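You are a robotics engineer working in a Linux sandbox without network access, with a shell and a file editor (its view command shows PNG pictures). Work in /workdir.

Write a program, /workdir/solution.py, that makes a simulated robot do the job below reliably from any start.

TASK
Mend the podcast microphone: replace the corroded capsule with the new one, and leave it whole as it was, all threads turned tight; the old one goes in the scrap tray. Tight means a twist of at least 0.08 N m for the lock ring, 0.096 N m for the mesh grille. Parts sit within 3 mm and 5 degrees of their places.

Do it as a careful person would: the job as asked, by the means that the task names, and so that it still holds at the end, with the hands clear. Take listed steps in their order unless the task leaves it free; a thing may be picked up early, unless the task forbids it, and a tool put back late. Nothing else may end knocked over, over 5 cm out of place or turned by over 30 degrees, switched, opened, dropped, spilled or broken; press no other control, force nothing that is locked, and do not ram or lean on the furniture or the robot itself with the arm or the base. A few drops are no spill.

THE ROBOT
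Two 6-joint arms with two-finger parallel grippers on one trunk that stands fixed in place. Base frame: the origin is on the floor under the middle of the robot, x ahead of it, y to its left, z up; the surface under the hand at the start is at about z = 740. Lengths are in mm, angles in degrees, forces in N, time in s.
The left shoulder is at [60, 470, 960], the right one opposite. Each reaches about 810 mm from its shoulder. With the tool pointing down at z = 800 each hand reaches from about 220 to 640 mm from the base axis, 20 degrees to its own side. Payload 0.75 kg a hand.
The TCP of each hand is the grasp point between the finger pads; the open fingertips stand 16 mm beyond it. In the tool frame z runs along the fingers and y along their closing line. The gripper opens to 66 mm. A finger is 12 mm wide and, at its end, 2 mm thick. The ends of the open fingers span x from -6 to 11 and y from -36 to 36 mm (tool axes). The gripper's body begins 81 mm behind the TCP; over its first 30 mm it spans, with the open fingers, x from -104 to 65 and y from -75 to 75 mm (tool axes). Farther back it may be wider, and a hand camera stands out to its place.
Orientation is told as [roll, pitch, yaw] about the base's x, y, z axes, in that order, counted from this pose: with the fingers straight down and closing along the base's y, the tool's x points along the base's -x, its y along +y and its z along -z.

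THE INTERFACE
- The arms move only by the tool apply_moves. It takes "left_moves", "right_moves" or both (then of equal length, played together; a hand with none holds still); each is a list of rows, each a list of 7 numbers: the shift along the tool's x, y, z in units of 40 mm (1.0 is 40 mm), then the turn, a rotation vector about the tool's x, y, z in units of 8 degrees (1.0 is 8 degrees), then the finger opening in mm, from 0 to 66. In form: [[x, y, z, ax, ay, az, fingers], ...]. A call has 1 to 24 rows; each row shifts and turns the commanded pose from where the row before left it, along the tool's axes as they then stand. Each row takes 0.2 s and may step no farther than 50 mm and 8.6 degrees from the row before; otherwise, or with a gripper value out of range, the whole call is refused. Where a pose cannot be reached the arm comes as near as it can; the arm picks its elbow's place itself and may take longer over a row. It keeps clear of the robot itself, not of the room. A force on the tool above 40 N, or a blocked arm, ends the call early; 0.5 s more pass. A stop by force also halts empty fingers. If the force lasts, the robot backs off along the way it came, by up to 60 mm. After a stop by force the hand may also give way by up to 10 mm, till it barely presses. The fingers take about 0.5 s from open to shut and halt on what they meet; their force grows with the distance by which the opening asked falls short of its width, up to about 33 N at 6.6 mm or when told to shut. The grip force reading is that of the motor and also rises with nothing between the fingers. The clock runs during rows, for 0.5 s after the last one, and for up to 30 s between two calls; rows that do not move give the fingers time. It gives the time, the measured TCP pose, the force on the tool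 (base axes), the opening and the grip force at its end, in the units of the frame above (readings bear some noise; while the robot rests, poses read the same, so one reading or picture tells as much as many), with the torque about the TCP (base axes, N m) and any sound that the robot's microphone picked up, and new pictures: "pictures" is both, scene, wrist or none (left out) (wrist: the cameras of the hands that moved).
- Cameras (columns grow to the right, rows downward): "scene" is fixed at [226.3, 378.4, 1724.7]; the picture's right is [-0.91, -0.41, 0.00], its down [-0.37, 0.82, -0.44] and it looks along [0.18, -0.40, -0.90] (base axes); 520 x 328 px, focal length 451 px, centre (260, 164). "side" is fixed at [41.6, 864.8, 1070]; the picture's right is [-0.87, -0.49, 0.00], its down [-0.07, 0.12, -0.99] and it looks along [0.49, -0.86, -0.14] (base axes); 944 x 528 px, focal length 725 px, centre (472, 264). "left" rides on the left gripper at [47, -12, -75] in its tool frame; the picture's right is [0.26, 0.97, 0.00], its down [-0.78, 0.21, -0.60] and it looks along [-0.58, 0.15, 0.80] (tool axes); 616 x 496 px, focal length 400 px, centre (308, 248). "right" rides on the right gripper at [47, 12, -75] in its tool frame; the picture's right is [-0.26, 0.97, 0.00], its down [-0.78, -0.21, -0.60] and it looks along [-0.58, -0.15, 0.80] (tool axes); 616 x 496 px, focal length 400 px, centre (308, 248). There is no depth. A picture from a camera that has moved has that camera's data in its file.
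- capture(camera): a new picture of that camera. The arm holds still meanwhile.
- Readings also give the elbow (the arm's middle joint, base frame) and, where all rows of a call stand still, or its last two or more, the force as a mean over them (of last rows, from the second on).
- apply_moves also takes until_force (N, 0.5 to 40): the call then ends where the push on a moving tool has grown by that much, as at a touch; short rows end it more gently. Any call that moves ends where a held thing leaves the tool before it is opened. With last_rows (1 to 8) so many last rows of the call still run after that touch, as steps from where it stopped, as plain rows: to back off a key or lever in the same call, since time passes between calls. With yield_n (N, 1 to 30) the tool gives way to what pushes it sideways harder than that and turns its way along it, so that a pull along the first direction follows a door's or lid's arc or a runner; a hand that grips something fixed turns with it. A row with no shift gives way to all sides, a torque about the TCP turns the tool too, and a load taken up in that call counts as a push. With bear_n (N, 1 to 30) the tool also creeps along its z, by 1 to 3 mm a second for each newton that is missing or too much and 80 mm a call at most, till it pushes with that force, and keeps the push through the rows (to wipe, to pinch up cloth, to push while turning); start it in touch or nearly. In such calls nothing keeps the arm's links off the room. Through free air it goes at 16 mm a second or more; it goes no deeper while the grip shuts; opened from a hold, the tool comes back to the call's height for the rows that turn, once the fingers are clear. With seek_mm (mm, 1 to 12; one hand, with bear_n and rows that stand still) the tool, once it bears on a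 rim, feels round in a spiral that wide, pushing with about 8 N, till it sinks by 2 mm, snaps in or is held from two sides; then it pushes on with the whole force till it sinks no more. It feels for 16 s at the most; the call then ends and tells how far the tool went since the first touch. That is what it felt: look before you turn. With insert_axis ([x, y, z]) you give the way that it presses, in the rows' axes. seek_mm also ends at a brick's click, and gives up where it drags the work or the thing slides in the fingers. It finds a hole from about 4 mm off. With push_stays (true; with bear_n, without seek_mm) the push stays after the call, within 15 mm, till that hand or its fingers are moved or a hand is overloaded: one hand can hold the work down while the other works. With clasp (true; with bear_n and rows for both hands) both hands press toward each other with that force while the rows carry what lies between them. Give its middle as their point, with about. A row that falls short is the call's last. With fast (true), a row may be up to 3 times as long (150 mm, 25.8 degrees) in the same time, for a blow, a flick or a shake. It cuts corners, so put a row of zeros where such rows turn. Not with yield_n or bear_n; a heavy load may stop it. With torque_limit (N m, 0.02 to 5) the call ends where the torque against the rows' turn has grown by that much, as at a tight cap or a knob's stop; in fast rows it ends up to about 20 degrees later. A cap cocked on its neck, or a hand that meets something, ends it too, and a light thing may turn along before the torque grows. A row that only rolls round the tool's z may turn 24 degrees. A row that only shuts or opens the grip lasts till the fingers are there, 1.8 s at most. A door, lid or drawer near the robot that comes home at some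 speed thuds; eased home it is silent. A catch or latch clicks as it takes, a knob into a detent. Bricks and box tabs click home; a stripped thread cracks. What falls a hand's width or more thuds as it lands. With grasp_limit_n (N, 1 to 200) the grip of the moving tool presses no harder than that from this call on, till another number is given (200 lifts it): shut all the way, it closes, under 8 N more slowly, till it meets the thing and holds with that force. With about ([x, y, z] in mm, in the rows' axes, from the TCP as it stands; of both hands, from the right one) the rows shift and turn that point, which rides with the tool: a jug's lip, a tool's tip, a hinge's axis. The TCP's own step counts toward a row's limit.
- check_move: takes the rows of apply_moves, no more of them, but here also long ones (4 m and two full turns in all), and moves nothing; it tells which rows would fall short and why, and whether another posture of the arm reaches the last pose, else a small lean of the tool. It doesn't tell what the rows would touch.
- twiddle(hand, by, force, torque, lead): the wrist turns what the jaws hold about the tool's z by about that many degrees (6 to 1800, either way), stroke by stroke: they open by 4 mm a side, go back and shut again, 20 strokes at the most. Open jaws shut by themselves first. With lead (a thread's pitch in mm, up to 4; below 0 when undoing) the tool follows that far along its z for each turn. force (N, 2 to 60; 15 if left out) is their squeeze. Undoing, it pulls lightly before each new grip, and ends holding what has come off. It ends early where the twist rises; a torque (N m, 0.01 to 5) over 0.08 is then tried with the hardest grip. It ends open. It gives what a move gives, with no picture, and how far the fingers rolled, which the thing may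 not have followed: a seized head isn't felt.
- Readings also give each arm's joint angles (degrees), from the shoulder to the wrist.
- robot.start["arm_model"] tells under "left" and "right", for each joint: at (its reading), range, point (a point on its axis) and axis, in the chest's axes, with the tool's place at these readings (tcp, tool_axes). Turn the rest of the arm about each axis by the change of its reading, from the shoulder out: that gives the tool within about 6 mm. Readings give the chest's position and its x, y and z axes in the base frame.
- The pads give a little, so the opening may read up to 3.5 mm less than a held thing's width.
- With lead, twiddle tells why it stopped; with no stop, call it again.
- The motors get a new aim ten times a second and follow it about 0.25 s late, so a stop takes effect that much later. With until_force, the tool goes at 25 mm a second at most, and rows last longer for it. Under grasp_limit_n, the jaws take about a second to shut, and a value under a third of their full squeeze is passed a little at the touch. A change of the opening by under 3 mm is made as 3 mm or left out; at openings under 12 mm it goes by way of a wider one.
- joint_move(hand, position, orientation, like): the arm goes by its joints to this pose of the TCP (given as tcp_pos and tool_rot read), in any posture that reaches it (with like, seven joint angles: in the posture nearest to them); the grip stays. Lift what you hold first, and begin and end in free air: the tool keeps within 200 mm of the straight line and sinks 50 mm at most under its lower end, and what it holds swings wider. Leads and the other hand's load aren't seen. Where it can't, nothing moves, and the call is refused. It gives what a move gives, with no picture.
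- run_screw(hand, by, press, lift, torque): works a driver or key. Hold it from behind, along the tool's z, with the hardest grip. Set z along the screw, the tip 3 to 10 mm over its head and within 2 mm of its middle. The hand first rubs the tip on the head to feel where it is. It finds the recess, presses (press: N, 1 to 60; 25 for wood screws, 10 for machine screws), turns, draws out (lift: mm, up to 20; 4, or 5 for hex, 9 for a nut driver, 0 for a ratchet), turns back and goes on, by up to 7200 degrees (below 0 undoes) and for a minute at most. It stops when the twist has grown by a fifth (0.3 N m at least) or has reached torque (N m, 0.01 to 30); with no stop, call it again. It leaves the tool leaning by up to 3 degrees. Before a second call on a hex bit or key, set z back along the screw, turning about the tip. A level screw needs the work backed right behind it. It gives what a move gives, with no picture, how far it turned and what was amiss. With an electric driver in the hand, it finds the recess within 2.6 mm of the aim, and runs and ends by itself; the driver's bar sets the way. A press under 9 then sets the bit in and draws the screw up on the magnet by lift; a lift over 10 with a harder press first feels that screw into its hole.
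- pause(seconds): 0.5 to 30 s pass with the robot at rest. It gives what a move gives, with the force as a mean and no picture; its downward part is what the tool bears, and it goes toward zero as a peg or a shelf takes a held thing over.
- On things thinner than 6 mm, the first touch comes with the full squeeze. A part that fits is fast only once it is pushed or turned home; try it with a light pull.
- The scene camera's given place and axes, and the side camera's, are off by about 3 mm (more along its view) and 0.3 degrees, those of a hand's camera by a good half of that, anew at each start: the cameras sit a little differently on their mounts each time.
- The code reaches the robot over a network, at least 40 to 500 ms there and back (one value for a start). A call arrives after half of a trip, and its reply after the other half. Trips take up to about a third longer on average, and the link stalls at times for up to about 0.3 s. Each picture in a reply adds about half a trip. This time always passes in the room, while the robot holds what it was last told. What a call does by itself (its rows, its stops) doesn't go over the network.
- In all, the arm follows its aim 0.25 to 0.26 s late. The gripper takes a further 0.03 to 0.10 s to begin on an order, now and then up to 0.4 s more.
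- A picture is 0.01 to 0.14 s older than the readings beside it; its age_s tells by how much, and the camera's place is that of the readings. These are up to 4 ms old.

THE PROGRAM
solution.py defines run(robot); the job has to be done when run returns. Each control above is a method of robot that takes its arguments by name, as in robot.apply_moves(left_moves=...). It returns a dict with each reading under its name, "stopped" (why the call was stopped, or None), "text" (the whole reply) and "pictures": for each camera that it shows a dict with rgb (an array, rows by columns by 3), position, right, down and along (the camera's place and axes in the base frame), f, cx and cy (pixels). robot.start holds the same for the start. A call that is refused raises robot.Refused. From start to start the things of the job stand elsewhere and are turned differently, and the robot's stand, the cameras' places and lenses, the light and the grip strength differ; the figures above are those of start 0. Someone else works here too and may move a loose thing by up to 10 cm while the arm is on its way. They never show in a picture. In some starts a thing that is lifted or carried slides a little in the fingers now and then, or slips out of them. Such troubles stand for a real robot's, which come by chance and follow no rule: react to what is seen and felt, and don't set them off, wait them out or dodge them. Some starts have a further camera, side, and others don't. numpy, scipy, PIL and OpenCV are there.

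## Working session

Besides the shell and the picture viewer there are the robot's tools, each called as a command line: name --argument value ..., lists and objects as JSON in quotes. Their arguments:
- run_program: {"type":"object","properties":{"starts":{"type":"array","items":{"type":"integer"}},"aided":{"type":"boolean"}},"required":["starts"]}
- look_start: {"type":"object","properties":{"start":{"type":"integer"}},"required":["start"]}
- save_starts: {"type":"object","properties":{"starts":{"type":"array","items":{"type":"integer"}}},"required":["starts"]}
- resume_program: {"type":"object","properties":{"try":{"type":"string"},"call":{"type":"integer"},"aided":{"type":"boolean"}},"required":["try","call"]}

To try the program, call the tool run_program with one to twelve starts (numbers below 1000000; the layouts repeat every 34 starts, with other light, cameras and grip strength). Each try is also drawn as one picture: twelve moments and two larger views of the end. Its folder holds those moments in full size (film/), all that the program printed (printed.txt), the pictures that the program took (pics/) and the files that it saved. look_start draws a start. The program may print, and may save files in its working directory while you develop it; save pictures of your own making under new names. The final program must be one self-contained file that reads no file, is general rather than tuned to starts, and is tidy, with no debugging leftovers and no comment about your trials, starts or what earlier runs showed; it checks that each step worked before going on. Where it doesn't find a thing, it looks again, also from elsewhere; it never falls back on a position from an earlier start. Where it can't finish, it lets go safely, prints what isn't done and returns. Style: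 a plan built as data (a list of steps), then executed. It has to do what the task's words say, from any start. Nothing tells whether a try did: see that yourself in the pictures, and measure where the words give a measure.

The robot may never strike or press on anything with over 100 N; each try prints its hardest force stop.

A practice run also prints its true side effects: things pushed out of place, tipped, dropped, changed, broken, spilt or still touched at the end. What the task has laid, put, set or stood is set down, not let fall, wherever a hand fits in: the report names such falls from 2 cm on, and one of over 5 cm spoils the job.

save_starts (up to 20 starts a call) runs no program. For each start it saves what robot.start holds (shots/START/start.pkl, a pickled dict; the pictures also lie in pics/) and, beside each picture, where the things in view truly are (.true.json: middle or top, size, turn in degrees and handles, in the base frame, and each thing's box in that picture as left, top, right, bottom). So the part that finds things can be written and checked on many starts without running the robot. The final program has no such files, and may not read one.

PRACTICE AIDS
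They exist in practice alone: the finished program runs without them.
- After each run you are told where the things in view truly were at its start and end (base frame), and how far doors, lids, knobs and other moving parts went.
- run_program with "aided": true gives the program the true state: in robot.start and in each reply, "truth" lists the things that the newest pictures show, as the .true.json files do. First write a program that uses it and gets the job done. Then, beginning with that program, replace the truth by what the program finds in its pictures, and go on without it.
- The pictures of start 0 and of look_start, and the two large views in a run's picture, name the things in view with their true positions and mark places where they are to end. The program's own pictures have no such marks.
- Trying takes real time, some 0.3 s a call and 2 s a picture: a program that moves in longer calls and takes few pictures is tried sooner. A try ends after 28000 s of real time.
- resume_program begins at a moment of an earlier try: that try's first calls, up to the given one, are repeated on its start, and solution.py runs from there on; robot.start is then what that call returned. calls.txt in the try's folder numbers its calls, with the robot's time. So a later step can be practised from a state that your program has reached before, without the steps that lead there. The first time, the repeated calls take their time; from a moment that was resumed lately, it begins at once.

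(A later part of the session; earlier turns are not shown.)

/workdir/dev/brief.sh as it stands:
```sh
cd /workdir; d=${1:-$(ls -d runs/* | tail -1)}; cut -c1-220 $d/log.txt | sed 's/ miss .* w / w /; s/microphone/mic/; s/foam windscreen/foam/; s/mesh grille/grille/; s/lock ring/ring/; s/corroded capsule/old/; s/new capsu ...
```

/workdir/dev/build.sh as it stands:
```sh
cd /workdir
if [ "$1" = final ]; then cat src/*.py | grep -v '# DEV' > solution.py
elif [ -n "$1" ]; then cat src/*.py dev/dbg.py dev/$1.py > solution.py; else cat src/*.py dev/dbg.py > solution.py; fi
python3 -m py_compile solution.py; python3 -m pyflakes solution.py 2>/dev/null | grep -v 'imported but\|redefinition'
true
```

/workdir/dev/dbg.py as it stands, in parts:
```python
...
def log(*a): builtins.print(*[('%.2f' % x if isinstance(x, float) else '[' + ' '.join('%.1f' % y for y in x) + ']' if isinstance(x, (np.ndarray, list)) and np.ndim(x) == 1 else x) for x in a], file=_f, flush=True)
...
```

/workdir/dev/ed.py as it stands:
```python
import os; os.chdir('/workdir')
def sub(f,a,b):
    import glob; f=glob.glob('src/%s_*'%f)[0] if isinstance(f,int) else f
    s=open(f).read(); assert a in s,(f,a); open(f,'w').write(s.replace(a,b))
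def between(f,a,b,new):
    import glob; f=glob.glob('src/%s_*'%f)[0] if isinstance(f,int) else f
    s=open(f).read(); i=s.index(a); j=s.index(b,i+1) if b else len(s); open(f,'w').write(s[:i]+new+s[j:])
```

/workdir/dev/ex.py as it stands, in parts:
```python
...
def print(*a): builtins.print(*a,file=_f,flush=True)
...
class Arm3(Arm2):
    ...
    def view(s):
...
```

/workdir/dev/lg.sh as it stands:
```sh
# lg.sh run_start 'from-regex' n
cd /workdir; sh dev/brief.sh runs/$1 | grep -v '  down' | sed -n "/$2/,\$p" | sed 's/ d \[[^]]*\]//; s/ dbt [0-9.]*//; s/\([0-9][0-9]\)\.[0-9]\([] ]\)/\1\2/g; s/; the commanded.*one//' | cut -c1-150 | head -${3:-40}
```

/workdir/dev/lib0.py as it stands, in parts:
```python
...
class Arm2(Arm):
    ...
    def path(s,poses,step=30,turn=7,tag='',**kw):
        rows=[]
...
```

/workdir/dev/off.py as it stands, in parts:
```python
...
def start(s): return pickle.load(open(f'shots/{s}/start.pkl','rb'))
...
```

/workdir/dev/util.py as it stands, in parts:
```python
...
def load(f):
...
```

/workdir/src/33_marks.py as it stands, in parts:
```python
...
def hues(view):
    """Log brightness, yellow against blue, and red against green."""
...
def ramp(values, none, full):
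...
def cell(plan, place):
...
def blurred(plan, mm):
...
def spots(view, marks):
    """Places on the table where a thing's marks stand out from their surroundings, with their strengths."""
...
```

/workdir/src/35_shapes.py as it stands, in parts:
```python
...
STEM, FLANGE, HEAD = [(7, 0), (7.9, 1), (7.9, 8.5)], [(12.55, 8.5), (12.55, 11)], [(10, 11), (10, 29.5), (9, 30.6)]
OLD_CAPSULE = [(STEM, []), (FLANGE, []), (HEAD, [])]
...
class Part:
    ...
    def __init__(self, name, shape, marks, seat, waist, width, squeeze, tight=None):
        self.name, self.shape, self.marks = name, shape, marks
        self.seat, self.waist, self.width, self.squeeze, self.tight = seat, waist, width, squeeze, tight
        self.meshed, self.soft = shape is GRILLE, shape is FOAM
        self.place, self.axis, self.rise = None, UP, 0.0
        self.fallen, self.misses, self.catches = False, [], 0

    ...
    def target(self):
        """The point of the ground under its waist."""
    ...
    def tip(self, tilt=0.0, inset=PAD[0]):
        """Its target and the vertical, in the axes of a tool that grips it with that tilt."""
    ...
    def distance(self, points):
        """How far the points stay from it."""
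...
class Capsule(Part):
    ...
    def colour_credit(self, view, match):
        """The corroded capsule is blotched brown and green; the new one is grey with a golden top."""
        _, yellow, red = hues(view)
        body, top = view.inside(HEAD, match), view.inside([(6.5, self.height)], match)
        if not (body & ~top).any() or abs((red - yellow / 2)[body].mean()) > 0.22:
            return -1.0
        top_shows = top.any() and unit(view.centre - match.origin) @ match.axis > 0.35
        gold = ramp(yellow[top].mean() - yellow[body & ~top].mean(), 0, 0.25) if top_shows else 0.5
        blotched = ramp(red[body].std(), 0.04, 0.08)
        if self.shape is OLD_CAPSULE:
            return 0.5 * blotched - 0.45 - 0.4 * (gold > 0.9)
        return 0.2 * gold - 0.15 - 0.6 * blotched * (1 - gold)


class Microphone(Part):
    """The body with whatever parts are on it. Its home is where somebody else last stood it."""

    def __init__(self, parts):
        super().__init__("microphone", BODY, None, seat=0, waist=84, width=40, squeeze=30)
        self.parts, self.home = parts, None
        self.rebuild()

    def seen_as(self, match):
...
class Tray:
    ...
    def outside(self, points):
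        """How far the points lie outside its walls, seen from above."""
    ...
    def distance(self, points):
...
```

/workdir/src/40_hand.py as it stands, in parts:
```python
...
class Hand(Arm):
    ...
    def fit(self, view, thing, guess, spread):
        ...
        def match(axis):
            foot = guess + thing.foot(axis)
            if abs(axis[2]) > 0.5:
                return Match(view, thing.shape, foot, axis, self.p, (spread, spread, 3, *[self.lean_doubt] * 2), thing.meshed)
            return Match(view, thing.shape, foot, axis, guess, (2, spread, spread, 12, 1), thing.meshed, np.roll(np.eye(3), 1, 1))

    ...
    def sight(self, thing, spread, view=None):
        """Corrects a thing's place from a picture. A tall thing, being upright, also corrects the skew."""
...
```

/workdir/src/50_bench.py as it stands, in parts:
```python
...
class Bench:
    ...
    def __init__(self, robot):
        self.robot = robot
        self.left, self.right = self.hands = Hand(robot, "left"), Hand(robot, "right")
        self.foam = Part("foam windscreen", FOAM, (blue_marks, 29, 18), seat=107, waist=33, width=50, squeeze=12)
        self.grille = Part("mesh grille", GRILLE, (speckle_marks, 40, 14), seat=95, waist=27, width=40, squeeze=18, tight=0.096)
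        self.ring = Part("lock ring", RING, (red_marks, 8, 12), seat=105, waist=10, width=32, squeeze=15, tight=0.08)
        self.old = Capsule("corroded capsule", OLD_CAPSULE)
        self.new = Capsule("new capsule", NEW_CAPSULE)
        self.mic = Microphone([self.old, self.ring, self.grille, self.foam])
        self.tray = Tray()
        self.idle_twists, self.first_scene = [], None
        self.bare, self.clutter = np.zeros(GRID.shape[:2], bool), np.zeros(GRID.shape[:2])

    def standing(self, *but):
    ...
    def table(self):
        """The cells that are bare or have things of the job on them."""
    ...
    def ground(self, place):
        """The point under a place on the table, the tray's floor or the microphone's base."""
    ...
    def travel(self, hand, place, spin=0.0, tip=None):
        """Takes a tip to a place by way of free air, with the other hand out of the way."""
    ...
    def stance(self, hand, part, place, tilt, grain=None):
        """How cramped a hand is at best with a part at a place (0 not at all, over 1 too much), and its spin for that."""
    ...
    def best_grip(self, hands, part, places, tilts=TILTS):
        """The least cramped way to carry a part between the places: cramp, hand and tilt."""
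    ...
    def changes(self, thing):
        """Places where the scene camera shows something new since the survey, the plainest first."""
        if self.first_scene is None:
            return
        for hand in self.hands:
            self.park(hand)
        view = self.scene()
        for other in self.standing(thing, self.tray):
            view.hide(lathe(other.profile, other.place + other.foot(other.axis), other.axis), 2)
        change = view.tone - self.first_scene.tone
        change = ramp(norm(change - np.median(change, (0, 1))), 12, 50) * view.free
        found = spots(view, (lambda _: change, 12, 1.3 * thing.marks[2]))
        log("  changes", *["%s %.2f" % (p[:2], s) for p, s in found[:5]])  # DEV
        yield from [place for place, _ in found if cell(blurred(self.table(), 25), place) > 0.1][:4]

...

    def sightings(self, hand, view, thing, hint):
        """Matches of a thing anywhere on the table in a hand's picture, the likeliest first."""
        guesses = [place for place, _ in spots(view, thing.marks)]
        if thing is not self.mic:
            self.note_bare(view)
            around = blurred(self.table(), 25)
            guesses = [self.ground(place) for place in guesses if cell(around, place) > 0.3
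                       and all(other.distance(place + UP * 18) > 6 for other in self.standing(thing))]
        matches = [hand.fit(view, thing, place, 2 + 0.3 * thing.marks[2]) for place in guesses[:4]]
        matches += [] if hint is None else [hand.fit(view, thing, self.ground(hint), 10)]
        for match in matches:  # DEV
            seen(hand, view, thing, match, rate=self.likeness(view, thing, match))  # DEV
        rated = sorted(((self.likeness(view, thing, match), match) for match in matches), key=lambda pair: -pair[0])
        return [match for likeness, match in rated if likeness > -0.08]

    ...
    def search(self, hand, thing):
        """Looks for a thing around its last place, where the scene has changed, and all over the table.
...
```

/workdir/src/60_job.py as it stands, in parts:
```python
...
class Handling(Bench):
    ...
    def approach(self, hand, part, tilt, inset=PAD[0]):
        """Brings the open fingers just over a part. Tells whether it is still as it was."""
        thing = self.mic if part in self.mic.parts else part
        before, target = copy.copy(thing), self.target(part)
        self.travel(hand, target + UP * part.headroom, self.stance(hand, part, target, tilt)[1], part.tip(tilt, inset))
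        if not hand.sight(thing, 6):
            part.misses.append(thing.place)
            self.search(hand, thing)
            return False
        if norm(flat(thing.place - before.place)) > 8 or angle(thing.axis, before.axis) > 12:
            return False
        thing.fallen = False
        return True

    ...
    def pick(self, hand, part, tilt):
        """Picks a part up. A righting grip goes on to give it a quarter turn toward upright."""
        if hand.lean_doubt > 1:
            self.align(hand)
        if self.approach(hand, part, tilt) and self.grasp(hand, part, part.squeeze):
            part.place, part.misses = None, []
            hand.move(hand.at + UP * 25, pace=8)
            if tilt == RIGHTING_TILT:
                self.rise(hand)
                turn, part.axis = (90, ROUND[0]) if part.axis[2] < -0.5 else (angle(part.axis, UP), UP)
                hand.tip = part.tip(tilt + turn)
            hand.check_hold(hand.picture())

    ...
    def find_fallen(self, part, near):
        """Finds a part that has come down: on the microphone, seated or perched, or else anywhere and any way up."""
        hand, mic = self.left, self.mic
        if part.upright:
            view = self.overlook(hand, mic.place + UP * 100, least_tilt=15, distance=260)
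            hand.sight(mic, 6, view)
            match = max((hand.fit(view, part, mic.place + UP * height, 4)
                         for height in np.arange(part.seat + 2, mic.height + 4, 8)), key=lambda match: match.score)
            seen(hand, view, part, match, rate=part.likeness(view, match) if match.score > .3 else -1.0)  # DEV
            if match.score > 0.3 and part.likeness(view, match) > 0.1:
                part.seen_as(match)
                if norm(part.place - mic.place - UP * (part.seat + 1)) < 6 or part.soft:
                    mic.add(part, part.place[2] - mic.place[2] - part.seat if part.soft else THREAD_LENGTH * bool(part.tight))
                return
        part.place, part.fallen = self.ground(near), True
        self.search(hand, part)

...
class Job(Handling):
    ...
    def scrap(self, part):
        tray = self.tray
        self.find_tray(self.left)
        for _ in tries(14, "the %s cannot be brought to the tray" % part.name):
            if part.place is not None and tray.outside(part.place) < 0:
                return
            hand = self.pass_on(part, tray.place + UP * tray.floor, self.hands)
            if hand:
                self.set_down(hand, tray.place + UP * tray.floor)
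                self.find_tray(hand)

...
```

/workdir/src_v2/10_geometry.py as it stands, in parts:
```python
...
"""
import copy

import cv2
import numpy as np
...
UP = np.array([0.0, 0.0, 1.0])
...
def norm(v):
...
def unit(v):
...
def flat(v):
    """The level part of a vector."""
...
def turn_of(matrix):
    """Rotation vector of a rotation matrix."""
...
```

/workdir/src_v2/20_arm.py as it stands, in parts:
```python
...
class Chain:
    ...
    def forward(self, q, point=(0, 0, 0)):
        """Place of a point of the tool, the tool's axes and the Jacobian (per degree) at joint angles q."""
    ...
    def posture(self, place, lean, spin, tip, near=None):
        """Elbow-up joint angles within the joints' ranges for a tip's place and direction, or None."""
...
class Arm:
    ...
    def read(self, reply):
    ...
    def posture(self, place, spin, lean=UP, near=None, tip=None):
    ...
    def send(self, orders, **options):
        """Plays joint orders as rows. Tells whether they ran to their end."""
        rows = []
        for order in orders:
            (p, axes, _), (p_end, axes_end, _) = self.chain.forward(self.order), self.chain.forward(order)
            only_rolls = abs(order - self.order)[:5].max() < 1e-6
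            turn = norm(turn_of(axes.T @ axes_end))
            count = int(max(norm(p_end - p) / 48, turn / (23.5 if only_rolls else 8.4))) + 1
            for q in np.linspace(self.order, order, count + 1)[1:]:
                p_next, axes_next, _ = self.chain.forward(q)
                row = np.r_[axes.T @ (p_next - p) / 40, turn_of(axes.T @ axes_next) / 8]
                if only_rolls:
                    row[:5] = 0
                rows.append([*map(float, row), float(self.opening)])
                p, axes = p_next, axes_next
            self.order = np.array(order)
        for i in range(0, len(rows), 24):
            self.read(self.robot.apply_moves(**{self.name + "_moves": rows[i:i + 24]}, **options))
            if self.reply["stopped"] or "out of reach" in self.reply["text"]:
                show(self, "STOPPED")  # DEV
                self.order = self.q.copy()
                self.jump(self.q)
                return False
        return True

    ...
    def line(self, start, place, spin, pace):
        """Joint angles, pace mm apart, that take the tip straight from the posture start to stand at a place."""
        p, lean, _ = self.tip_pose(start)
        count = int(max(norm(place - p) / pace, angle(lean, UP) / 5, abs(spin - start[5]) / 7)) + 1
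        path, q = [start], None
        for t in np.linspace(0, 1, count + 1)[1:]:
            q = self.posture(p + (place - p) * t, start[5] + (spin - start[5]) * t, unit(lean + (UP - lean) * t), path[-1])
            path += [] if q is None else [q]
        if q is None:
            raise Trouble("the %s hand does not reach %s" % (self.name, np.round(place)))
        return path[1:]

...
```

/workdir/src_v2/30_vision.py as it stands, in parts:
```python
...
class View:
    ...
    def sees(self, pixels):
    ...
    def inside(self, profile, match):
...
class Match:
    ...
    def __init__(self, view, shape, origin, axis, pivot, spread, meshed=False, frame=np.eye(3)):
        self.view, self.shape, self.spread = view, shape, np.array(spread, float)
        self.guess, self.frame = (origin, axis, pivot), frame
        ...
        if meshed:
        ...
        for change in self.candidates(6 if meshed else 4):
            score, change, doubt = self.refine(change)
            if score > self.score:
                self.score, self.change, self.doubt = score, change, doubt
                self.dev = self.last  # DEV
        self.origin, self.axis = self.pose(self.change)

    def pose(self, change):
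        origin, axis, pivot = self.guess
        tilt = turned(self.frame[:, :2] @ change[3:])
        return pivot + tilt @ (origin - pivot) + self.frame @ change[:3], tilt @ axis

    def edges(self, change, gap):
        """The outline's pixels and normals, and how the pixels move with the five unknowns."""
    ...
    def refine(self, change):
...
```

```bash
cd /workdir; sh dev/lg.sh 042_start28 'RETRY the new' 200 | grep -v 'like -' | head -30; sh dev/lg.sh 042_start29 'RETRY the old' 200 | grep -v 'like -' | head -40
```

```text
RETRY the new has slipped from the fingers
SLIPPED t496 at [399 140 866] w 0.0  heard: thud, thud T micro 401 139 796 y-98 t0 | new 99 44 151 y158 t97
  #75 see mic [399 138 743] score 0.93
  changes [400. 244.] 0.20 [556. 100.] 0.20 [308. -86.] 0.19 [312.  64.] 0.15 [ 318. -174.] 0.15
  #82 see new [673 -140 719] score 0.65 ax [0.6 0.8 -0.1] like 0.10
  #111 see new [671 -141 719] score 0.61 ax [0.6 0.8 -0.1] like 0.06
  #123 see new [698 -112 718] score 0.56 ax [-0.2 -1.0 -0.1] like 0.01
  #133 see new [704 -135 719] score 0.57 ax [-0.1 -1.0 -0.1] like 0.02
  changes [400. 244.] 0.21 [556. 100.] 0.20 [308. -86.] 0.18 [ 318. -174.] 0.16 [310.  64.] 0.15
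  #185 see new [474 385 749] score 0.67 like 0.06
  #204 see new [768 -182 724] score 0.56 ax [0.0 -0.0 -1.0] like 0.01
  changes [400. 244.] 0.21 [556.  98.] 0.19 [308. -86.] 0.18 [ 318. -174.] 0.15 [310.  64.] 0.15
  #245 see new [682 362 585] score 0.80 ax [-0.2 -0.2 -1.0] like 0.25
  #248 see new [637 342 620] score 0.68 ax [-0.1 -0.2 -1.0] like 0.13
  #250 see new [643 330 620] score 0.74 ax [-0.2 -0.1 -1.0] like 0.19
FELL [643 330 651] [-0.0 -0.0 -1.0] T new 99 43 152 y157 t97
way new left 20 cramp 0.64
STOPPED t868 at [650 329 743] w 65 stopped in row 24 (left hand): the force on the tool passed its limit at 40 N (the readings are from after the stop
RETRY the left hand was stopped on its way
way new left 20 cramp 0.64
STOPPED t877 at [644 329 743] w 65 stopped in row 8 (left hand): the force on the tool passed its limit at 40 N (the readings are from after the stop)
RETRY the left hand was stopped on its way
way new left 20 cramp 0.64
STOPPED t885 at [650 327 743] w 65 stopped in row 9 (left hand): the force on the tool passed its limit at 40 N (the readings are from after the stop)
RETRY the left hand was stopped on its way
way new left 20 cramp 0.64
STOPPED t894 at [651 327 743] w 65 stopped in row 9 (left hand): the force on the tool passed its limit at 41 N (the readings are from after the stop)
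RETRY the left hand was stopped on its way
way new left 20 cramp 0.64
STOPPED t903 at [646 327 743] w 65 stopped in row 9 (left hand): the force on the tool passed its limit at 40 N (the readings are from after the stop)
RETRY the old has slipped from the fingers
SLIPPED t408 at [525 17 778] w 0.0  heard: thud T micro 540 222 796 y-94 t0 | old 545 66 752 y163 t98
  #40 see mic [539 221 742] score 0.95
  changes [562. -44.] 0.26 [482.  56.] 0.23 [474. -26.] 0.22 [538.  44.] 0.21 [546.  64.] 0.21
  #42 see old [540 47 719] score 0.94 ax [-0.3 -0.9 -0.1] like 0.49
  #47 see old [537 46 719] score 0.88 ax [-0.3 -0.9 -0.1] like 0.43
FELL [542 60 740] [-0.3 -0.9 -0.1] T old 545 66 752 y163 t98
  tray [518 -6.0 740] [0.0 0.0 168] 0.91
way old left 25 cramp 0.79
  #48 see old [542 50 725] score 0.74 ax [-0.3 -0.9 -0.1]
  #49 see old [542 51 726] score 0.77 ax [-0.3 -0.9 -0.1]
grip old t469 at [543 60 746] w 20  
  #50 see old [520 -13 729] score 0.72 ax [0.4 -0.9 -0.1]
set down t489 at [517 -6.9 751] w 47  T old 512 0 756 y-155 t98 | micro 540 222 796 y-94 t0
  tray [518 -4.0 740] [0.0 0.0 168] 0.78
== put the new in t494
way new left 15 cramp 0.00
  #51 see new [403 -48 744] score 0.67
  #52 see new [402 -47 746] score 0.89
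grip new t517 at [399 -44 743] w 18  
  #53 hold new [4.7 0.2 28] [-14 -0.1] score 0.72
ODD drop at row 7 16
RETRY the new has slipped from the fingers
SLIPPED t527 at [539 221 867] w 0.0  heard: thud T micro 540 222 796 y-94 t0 | new 477 93 752 y161 t98
  #54 see mic [539 221 742] score 0.94
  changes [402. -44.] 0.34 [468.  90.] 0.32 [558. -42.] 0.25 [472. -26.] 0.22 [584.  26.] 0.18
  #61 see new [469 73 719] score 0.72 ax [-0.3 -0.9 -0.1] like 0.09
FELL [474 87 740] [-0.3 -0.9 -0.1] T new 477 93 752 y161 t98
way new right -40 cramp 0.67
  #62 see mic [544 225 738] score 0.91
align right [-1.0 -0.0 0.8] [45 12 -74] 2
  #63 see new [471 77 717] score 0.61 ax [-0.3 -0.9 -0.1]
  #64 see new [470 77 716] score 0.61 ax [-0.4 -0.9 -0.1]
grip new t593 at [476 85 740] w 19  
  #65 hold new [18 -0.1 22] [-47 -0.0] score 0.74
ODD slid 1.4 deg 4.4 mm t598 at [477 103 873] w 19  T new 475 87 872 y175 t97
spot [316 -46 740] [0.0 0.0 1.0] cramp 0.03 11
TROUBLE row 1 steps farther than a row can; nothing moved
spot [372 -90 740] [0.0 0.0 1.0] cramp 0.00 10
```

```bash
cd /workdir && sh dev/lg.sh 042_start30 'RETRY the new' 900 | grep -v 'like -[01].[^0]\|like -1' | head -42
```

```text
RETRY the new has slipped from the fingers
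SLIPPED t536 at [464 110 857] w 0.0  T micro 461 109 796 y-65 t0 | new 371 -41 755 y172 t180
  #61 see mic [464 110 737] score 0.89
  changes [324. -16.] 0.32 [370. -42.] 0.23 [ 474. -154.] 0.18 [ 390. -236.] 0.16 [ 492. -200.] 0.15
  #64 see new [404 -77 707] score 0.47 ax [-0.0 0.0 -1.0] like -0.08
  #69 see new [374 -37 710] score 0.72 ax [0.0 -0.0 -1.0] like -0.01
  #73 see new [374 -38 709] score 0.75 ax [0.0 0.0 -1.0] like 0.03
  #74 see new [374 -38 709] score 0.73 ax [0.0 0.0 -1.0] like -0.00
  #75 see new [374 -37 709] score 0.74 ax [0.0 0.0 -1.0] like 0.01
  #77 see new [267 -183 720] score 0.60 ax [1.0 -0.1 -0.1] like 0.05
  #87 see new [371 -36 711] score 0.75 ax [0.0 -0.0 -1.0] like -0.02
  #88 see new [405 -73 707] score 0.49 ax [-0.0 0.0 -1.0] like -0.06
  #91 see new [374 -37 709] score 0.74 ax [0.0 -0.0 -1.0] like 0.01
  #105 see new [374 -37 710] score 0.73 ax [0.0 -0.0 -1.0] like 0.03
  #109 see new [374 -37 709] score 0.71 ax [0.0 0.0 -1.0] like -0.03
  #114 see new [373 -38 710] score 0.63 ax [0.0 -0.0 -1.0] like -0.01
  #118 see new [374 -37 709] score 0.75 ax [0.0 0.0 -1.0] like 0.01
  #123 see new [402 -80 707] score 0.51 ax [-0.0 0.0 -1.0] like -0.04
  changes [324. -16.] 0.32 [370. -42.] 0.23 [ 474. -154.] 0.17 [ 390. -236.] 0.16 [ 492. -200.] 0.15
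  #154 see new [416 -104 720] score 0.46 ax [0.5 -0.9 -0.1] like -0.09
  #157 see new [375 -38 710] score 0.64 ax [0.0 -0.0 -1.0] like -0.07
  #161 see new [375 -38 709] score 0.68 ax [0.0 0.0 -1.0] like -0.03
  #163 see new [375 -37 709] score 0.63 ax [-0.0 0.0 -1.0] like -0.06
  #195 see new [501 139 757] score 0.44 like -0.01
  #199 see new [373 -39 710] score 0.62 ax [0.0 -0.0 -1.0] like -0.06
  #203 see new [375 -38 709] score 0.61 ax [0.0 0.0 -1.0] like -0.09
  changes [324. -16.] 0.32 [370. -42.] 0.23 [ 474. -154.] 0.17 [ 390. -236.] 0.16 [ 492. -200.] 0.16
  #240 see new [367 -40 710] score 0.68 ax [0.0 -0.0 -1.0] like -0.05
  #241 see new [369 -40 709] score 0.69 ax [0.0 -0.0 -1.0] like -0.03
  #246 see new [368 -39 709] score 0.76 ax [-0.0 0.0 -1.0] like 0.06
  #247 see new [369 -40 709] score 0.72 ax [0.0 -0.0 -1.0] like 0.03
  #265 see new [698 314 718] score 0.47 ax [0.4 0.9 -0.1] like -0.08
  #269 see new [505 120 757] score 0.40 like -0.05
  #292 see new [366 -40 710] score 0.64 ax [0.0 0.0 -1.0] like -0.08
  #294 see new [506 165 754] score 0.48 like 0.03
  #299 see new [407 422 719] score 0.40 ax [-0.5 -0.9 -0.1] like -0.05
  #317 see new [366 -37 709] score 0.77 ax [0.0 -0.0 -1.0] like 0.12
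  #318 see new [478 160 776] score 0.48 like 0.03
  #320 see new [397 -75 720] score 0.48 ax [0.1 1.0 -0.1] like -0.07
  #321 see new [369 -40 709] score 0.73 ax [0.0 -0.0 -1.0] like 0.03
  changes [324. -16.] 0.32 [370. -42.] 0.23 [ 474. -154.] 0.17 [ 390. -236.] 0.16 [ 492. -200.] 0.16
  #324 see new [373 -37 711] score 0.83 ax [0.0 -0.0 -1.0] like 0.04
```

```bash
cd /workdir && cat > dev/col.py <<'E'
import pickle,glob,numpy as np,cv2,sys
import matplotlib; matplotlib.use('Agg')
import matplotlib.pyplot as plt
E
python3 dev/col.py 2>&1 | tail -1; cat > dev/col.py <<'E'
import pickle,glob,numpy as np,cv2,sys
np.set_printoptions(precision=2,suppress=True,linewidth=200)
R=[]
for f in glob.glob('/workdir/runs/04[2-9]*/c*.pkl')+glob.glob('/workdir/runs/05*/c*.pkl'):
    d=pickle.load(open(f,'rb'))
    if not d['T'] or not (d['body']&d['free']).any(): continue
    dist,name=d['T'][0]; lab='other' if dist>22 or 'capsule' not in name or 'holder' in name else name.split()[0]
    if lab!='other' and d['score']<.55: continue
    r,g,b=np.log(cv2.GaussianBlur(d['rgb'].astype(np.float32),(0,0),.8)+10).transpose(2,0,1); L,Y,Rd=(r+g+b)/3,(r+g)/2-b,r-g
    al=cv2.erode(d['all'].astype(np.uint8),np.ones((3,3)))>0; al&=d['free']; body=d['body']&d['free']; top=d['top']
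    if al.sum()<5: continue
    sur=d['free']&~d['all']
    rust=Rd-Y/2
    d.update(f=f,lab=lab,att='up' if d['axis'][2]>.5 else 'down' if d['axis'][2]<-.5 else 'side',
      F=dict(score=d['score'],vis=(d['all']&d['free']).sum()/d['all'].sum(),mrust=rust[al].mean(),sred=Rd[body].std(),srust=rust[al].std(),gold=Y[top].mean()-Y[body&~top].mean() if top.any() and d['facing']>.35 else np.nan,hi=np.percentile(L[al],90)-d['ref'],hil=np.percentile(L[al],90)-np.percentile(L[sur],70),mid=np.median(L[al])-d['ref'],sl=L[al].std(),Y=Y[al].mean()))
    R.append(d)
if __name__=='__main__':
  for k in R[0]['F']:
    print(k.ljust(6),*['%s/%s %s'%(lab[:3],att,np.nanpercentile([d['F'][k] for d in R if d['lab']==lab and att in (d['att'],'*')],[1,10,50,90,99])) for lab,att in (('new','up'),('new','side'),('new','down'),('corroded','*'),('other','*'))])
  import collections; print(collections.Counter((d['lab'],d['att']) for d in R))
E
python3 dev/col.py 2>/dev/null
```

```text
ModuleNotFoundError: No module named 'matplotlib'
score  new/up [0.56 0.64 0.76 0.87 0.92] new/side [0.57 0.6  0.68 0.8  0.87] new/down [0.57 0.59 0.72 0.76 0.82] cor/* [0.63 0.7  0.81 0.87 0.93] oth/* [0.4  0.41 0.46 0.57 0.69]
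vis    new/up [0.87 1.   1.   1.   1.  ] new/side [0.92 1.   1.   1.   1.  ] new/down [0.98 1.   1.   1.   1.  ] cor/* [0.89 1.   1.   1.   1.  ] oth/* [0.69 1.   1.   1.   1.  ]
mrust  new/up [-0.1  -0.07 -0.04 -0.01  0.02] new/side [-0.03 -0.01  0.03  0.03  0.04] new/down [-0.03 -0.02 -0.02  0.    0.02] cor/* [-0.01  0.01  0.03  0.07  0.09] oth/* [-0.37 -0.31 -0.02  0.03  0.63]
sred   new/up [0.03 0.04 0.05 0.06 0.07] new/side [0.03 0.05 0.06 0.06 0.07] new/down [0.05 0.06 0.06 0.07 0.07] cor/* [0.08 0.09 0.12 0.15 0.16] oth/* [0.   0.01 0.05 0.21 0.45]
srust  new/up [0.02 0.03 0.06 0.09 0.11] new/side [0.01 0.01 0.01 0.01 0.02] new/down [0.01 0.01 0.01 0.01 0.02] cor/* [0.06 0.06 0.08 0.11 0.14] oth/* [0.   0.01 0.04 0.13 0.33]
gold   new/up [0.04 0.2  0.36 0.52 0.56] new/side [nan nan nan nan nan] new/down [nan nan nan nan nan] cor/* [-0.32 -0.21 -0.04  0.11  0.77] oth/* [-0.46 -0.13  0.07  0.47  0.65]
hi     new/up [-0.29 -0.16  0.04  0.25  0.35] new/side [0.12 0.19 0.3  0.36 0.41] new/down [-0.1  -0.05  0.15  0.37  0.4 ] cor/* [-0.77 -0.69 -0.44 -0.3  -0.18] oth/* [-1.01 -0.34 -0.06  0.32  0.6 ]
hil    new/up [-0.26 -0.15  0.01  0.22  0.34] new/side [0.1  0.18 0.25 0.35 0.38] new/down [-0.12 -0.03  0.14  0.33  0.34] cor/* [-0.73 -0.58 -0.44 -0.24  0.03] oth/* [-0.93 -0.28 -0.05  0.24  0.36]
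mid    new/up [-0.47 -0.39 -0.23 -0.05  0.03] new/side [-0.47 -0.24 -0.15 -0.04  0.14] new/down [-0.34 -0.27 -0.12  0.14  0.16] cor/* [-1.16 -1.02 -0.76 -0.59 -0.52] oth/* [-1.3  -0.78 -0.35  0.18  0.5 ]
sl     new/up [0.14 0.17 0.24 0.31 0.34] new/side [0.24 0.28 0.32 0.36 0.39] new/down [0.15 0.18 0.22 0.29 0.32] cor/* [0.15 0.17 0.25 0.36 0.44] oth/* [0.05 0.14 0.3  0.48 0.55]
Y      new/up [0.15 0.22 0.33 0.4  0.48] new/side [0.06 0.09 0.21 0.23 0.31] new/down [0.03 0.03 0.09 0.17 0.22] cor/* [0.33 0.35 0.45 0.54 0.57] oth/* [-0.14  0.05  0.31  1.15  1.33]
Counter({('other', 'side'): 130, ('other', 'down'): 69, ('other', 'up'): 66, ('new', 'up'): 57, ('new', 'down'): 50, ('new', 'side'): 36, ('corroded', 'side'): 33, ('corroded', 'down'): 9, ('corroded', 'up'): 6})
```

```bash
cd /workdir && python3 - <<'E'
exec(open('/workdir/dev/ed.py').read())
between(35,'''        """The corroded capsule is blotched''',"class Microphone",'''        """The corroded capsule is dark, with brown and green blotches; the new one is grey with a golden top."""
        light, yellow, red = hues(view)
        rust, facing = red - yellow / 2, unit(view.centre - match.origin) @ match.axis
        body, top = view.inside(HEAD, match), view.inside([(6.5, self.height)], match)
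        side = view.inside(self.profile, match) & ~(view.inside([(11, self.height)], match) & (facing > 0))
        if not (side.any() and (body & ~top).any()) or abs(rust[body].mean()) > 0.22:
            return -1.0
        gold = ramp(yellow[top].mean() - yellow[body & ~top].mean(), 0, 0.25) if top.any() and facing > 0.35 else 0.5
        blotched = ramp(rust[side].std(), 0.03, 0.06)
        dark = ramp(np.median(light[body]) - np.percentile(light[view.free > 0], 70), -0.35, -0.55)
        if self.shape is OLD_CAPSULE:
            return 0.3 * blotched + 0.2 * dark - 0.55 - 0.1 * (gold > 0.9)
        return 0.2 * gold - 0.15 - 0.5 * blotched * max(dark, 1 - gold)


''')
sub(30,"""            score, change, doubt = self.refine(change)
            if score""","""            score, change, doubt = self.refine(change)
            score *= np.interp(abs(change / self.spread).max(), (4, 6), (1, 0))
            if score""")
sub(30,"""        self.origin, self.axis = self.pose(self.change)
""","""        self.origin, self.axis = self.pose(self.change)

    @property
    def share_seen(self):
        return self.view.sees(self.edges(self.change, 5.0)[0]).mean()
""")
sub(40,"(2, spread, spread, 12, 1)","(3, spread, spread, 12, 1)")
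between(20,"            (p, axes, _), (p_end","            self.order = np.array(order)",'''            only_rolls = abs(order - self.order)[:5].max() < 1e-6
            for count in itertools.count(2):
                poses = [self.chain.forward(q) for q in np.linspace(self.order, order, count)]
                steps = np.array([np.r_[axes.T @ (p_next - p) / 40, turn_of(axes.T @ axes_next) / 8]
                                  for (p, axes, _), (p_next, axes_next, _) in zip(poses, poses[1:])])
                steps[:, :5] *= not only_rolls
                if norm(steps[:, :3]).max() < 1.2 and norm(steps[:, 3:]).max() < (2.94 if only_rolls else 1.05):
                    break
            rows += [[*step, float(self.opening)] for step in (steps + 0.0).tolist()]
''')
sub(10,"import copy\n","import copy\nimport itertools\n")
sub(20,"""            q = self.posture(p + (place - p) * t, start[5] + (spin - start[5]) * t, unit(lean + (UP - lean) * t), path[-1])
""","""            pose = p + (place - p) * t, start[5] + (spin - start[5]) * t, unit(lean + (UP - lean) * t)
            q = self.posture(*pose, path[-1])
            q = self.posture(*pose) if q is None else q
""")
between(50,"        found = spots(view, (lambda","    def sightings(",'''        self.changed = [place for place, strength in spots(view, (lambda _: change, 12, 1.3 * thing.marks[2]))
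                        if strength > 0.07 and cell(blurred(self.table(), 25), place) > 0.1]
        log("  changes", *["%s" % p[:2] for p in self.changed[:9]], len(self.changed))  # DEV
        yield from self.changed[:6]

    def likeness(self, view, thing, match):
        """A match counts for less where another thing stands, where nothing has changed, and after misses there."""
        if match.score < 0.3 or match.share_seen < 0.5:
            return -1.0
        middle = match.origin + match.axis * thing.height / 2
        doubt = 0.08 * sum(norm(flat(middle - miss)) < 25 for miss in thing.misses)
        if thing is not self.mic:
            doubt += 0.25 * any(other.distance(middle) < 4 for other in self.standing(thing))
            doubt += 0.15 * (thing.fallen and all(norm(flat(middle - place)) > 30 for place in self.changed))
        return thing.likeness(view, match) - doubt

''')
sub(50,"self.idle_twists, self.first_scene = [], None","self.idle_twists, self.first_scene, self.changed = [], None, []")
sub(60,"""        self.travel(hand, target + UP * part.headroom, self.stance(hand, part, target, tilt)[1], part.tip(tilt, inset))
        if not hand.sight(thing, 6):
            part.misses.append(thing.place)
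            self.search(hand, thing)
            return False
""","""        spin = self.stance(hand, part, target, tilt)[1]
        part.misses.append(thing.place)
        self.travel(hand, target + UP * part.headroom, spin, part.tip(tilt, inset))
        if not hand.sight(thing, 6):
            self.search(hand, thing)
            return False
        part.misses.pop()
""")
sub(35,"self.fallen, self.misses, self.catches = False, [], 0","self.fallen, self.dropped, self.misses, self.catches = False, False, [], 0")
sub(60,"part.place, part.misses = None, []","part.place, part.dropped, part.misses = None, False, []")
sub(60,"part.place, part.fallen = self.ground(near), True","part.place, part.fallen, part.dropped = self.ground(near), True, True")
sub(60,"""            if part.place is not None and tray.outside(part.place) < 0:
                return
""","""            if part.place is not None and tray.outside(part.place) < 0:
                if not part.dropped or part.misses or self.best_grip(self.hands, part, [part.target()])[0] > 0.7:
                    return
""")
sub('dev/p11.py',"SEED=1;","SEED=2;")
E
sh dev/build.sh p11; sed -n '/def test/p' dev/off.py | head; head -c 1500 dev/off.py
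```

```text
import sys,glob,json,pickle,os,time
from PIL import Image
sys.path.insert(0,'dev')
for f in sorted(glob.glob('src/*.py')): exec(compile(open(f).read(),f,'exec'))
exec(open('dev/dbg.py').read().replace("open('log.txt', 'w')","sys.stdout")); exec(open('dev/util.py').read())
def shots(): return sorted(map(int,os.listdir('shots')))
def start(s): return pickle.load(open(f'shots/{s}/start.pkl','rb'))
def things(s):
    T={}
    for f in glob.glob(f'shots/{s}/pics/*.true.json'):
        for x in json.load(open(f))['things']:
            if 'centre' in x: T[x['name']]=x
    return T
CA=np.array([[.256,.9667,0],[-.7759,.2054,-.5965],[-.5766,.1528,.8026]])
```

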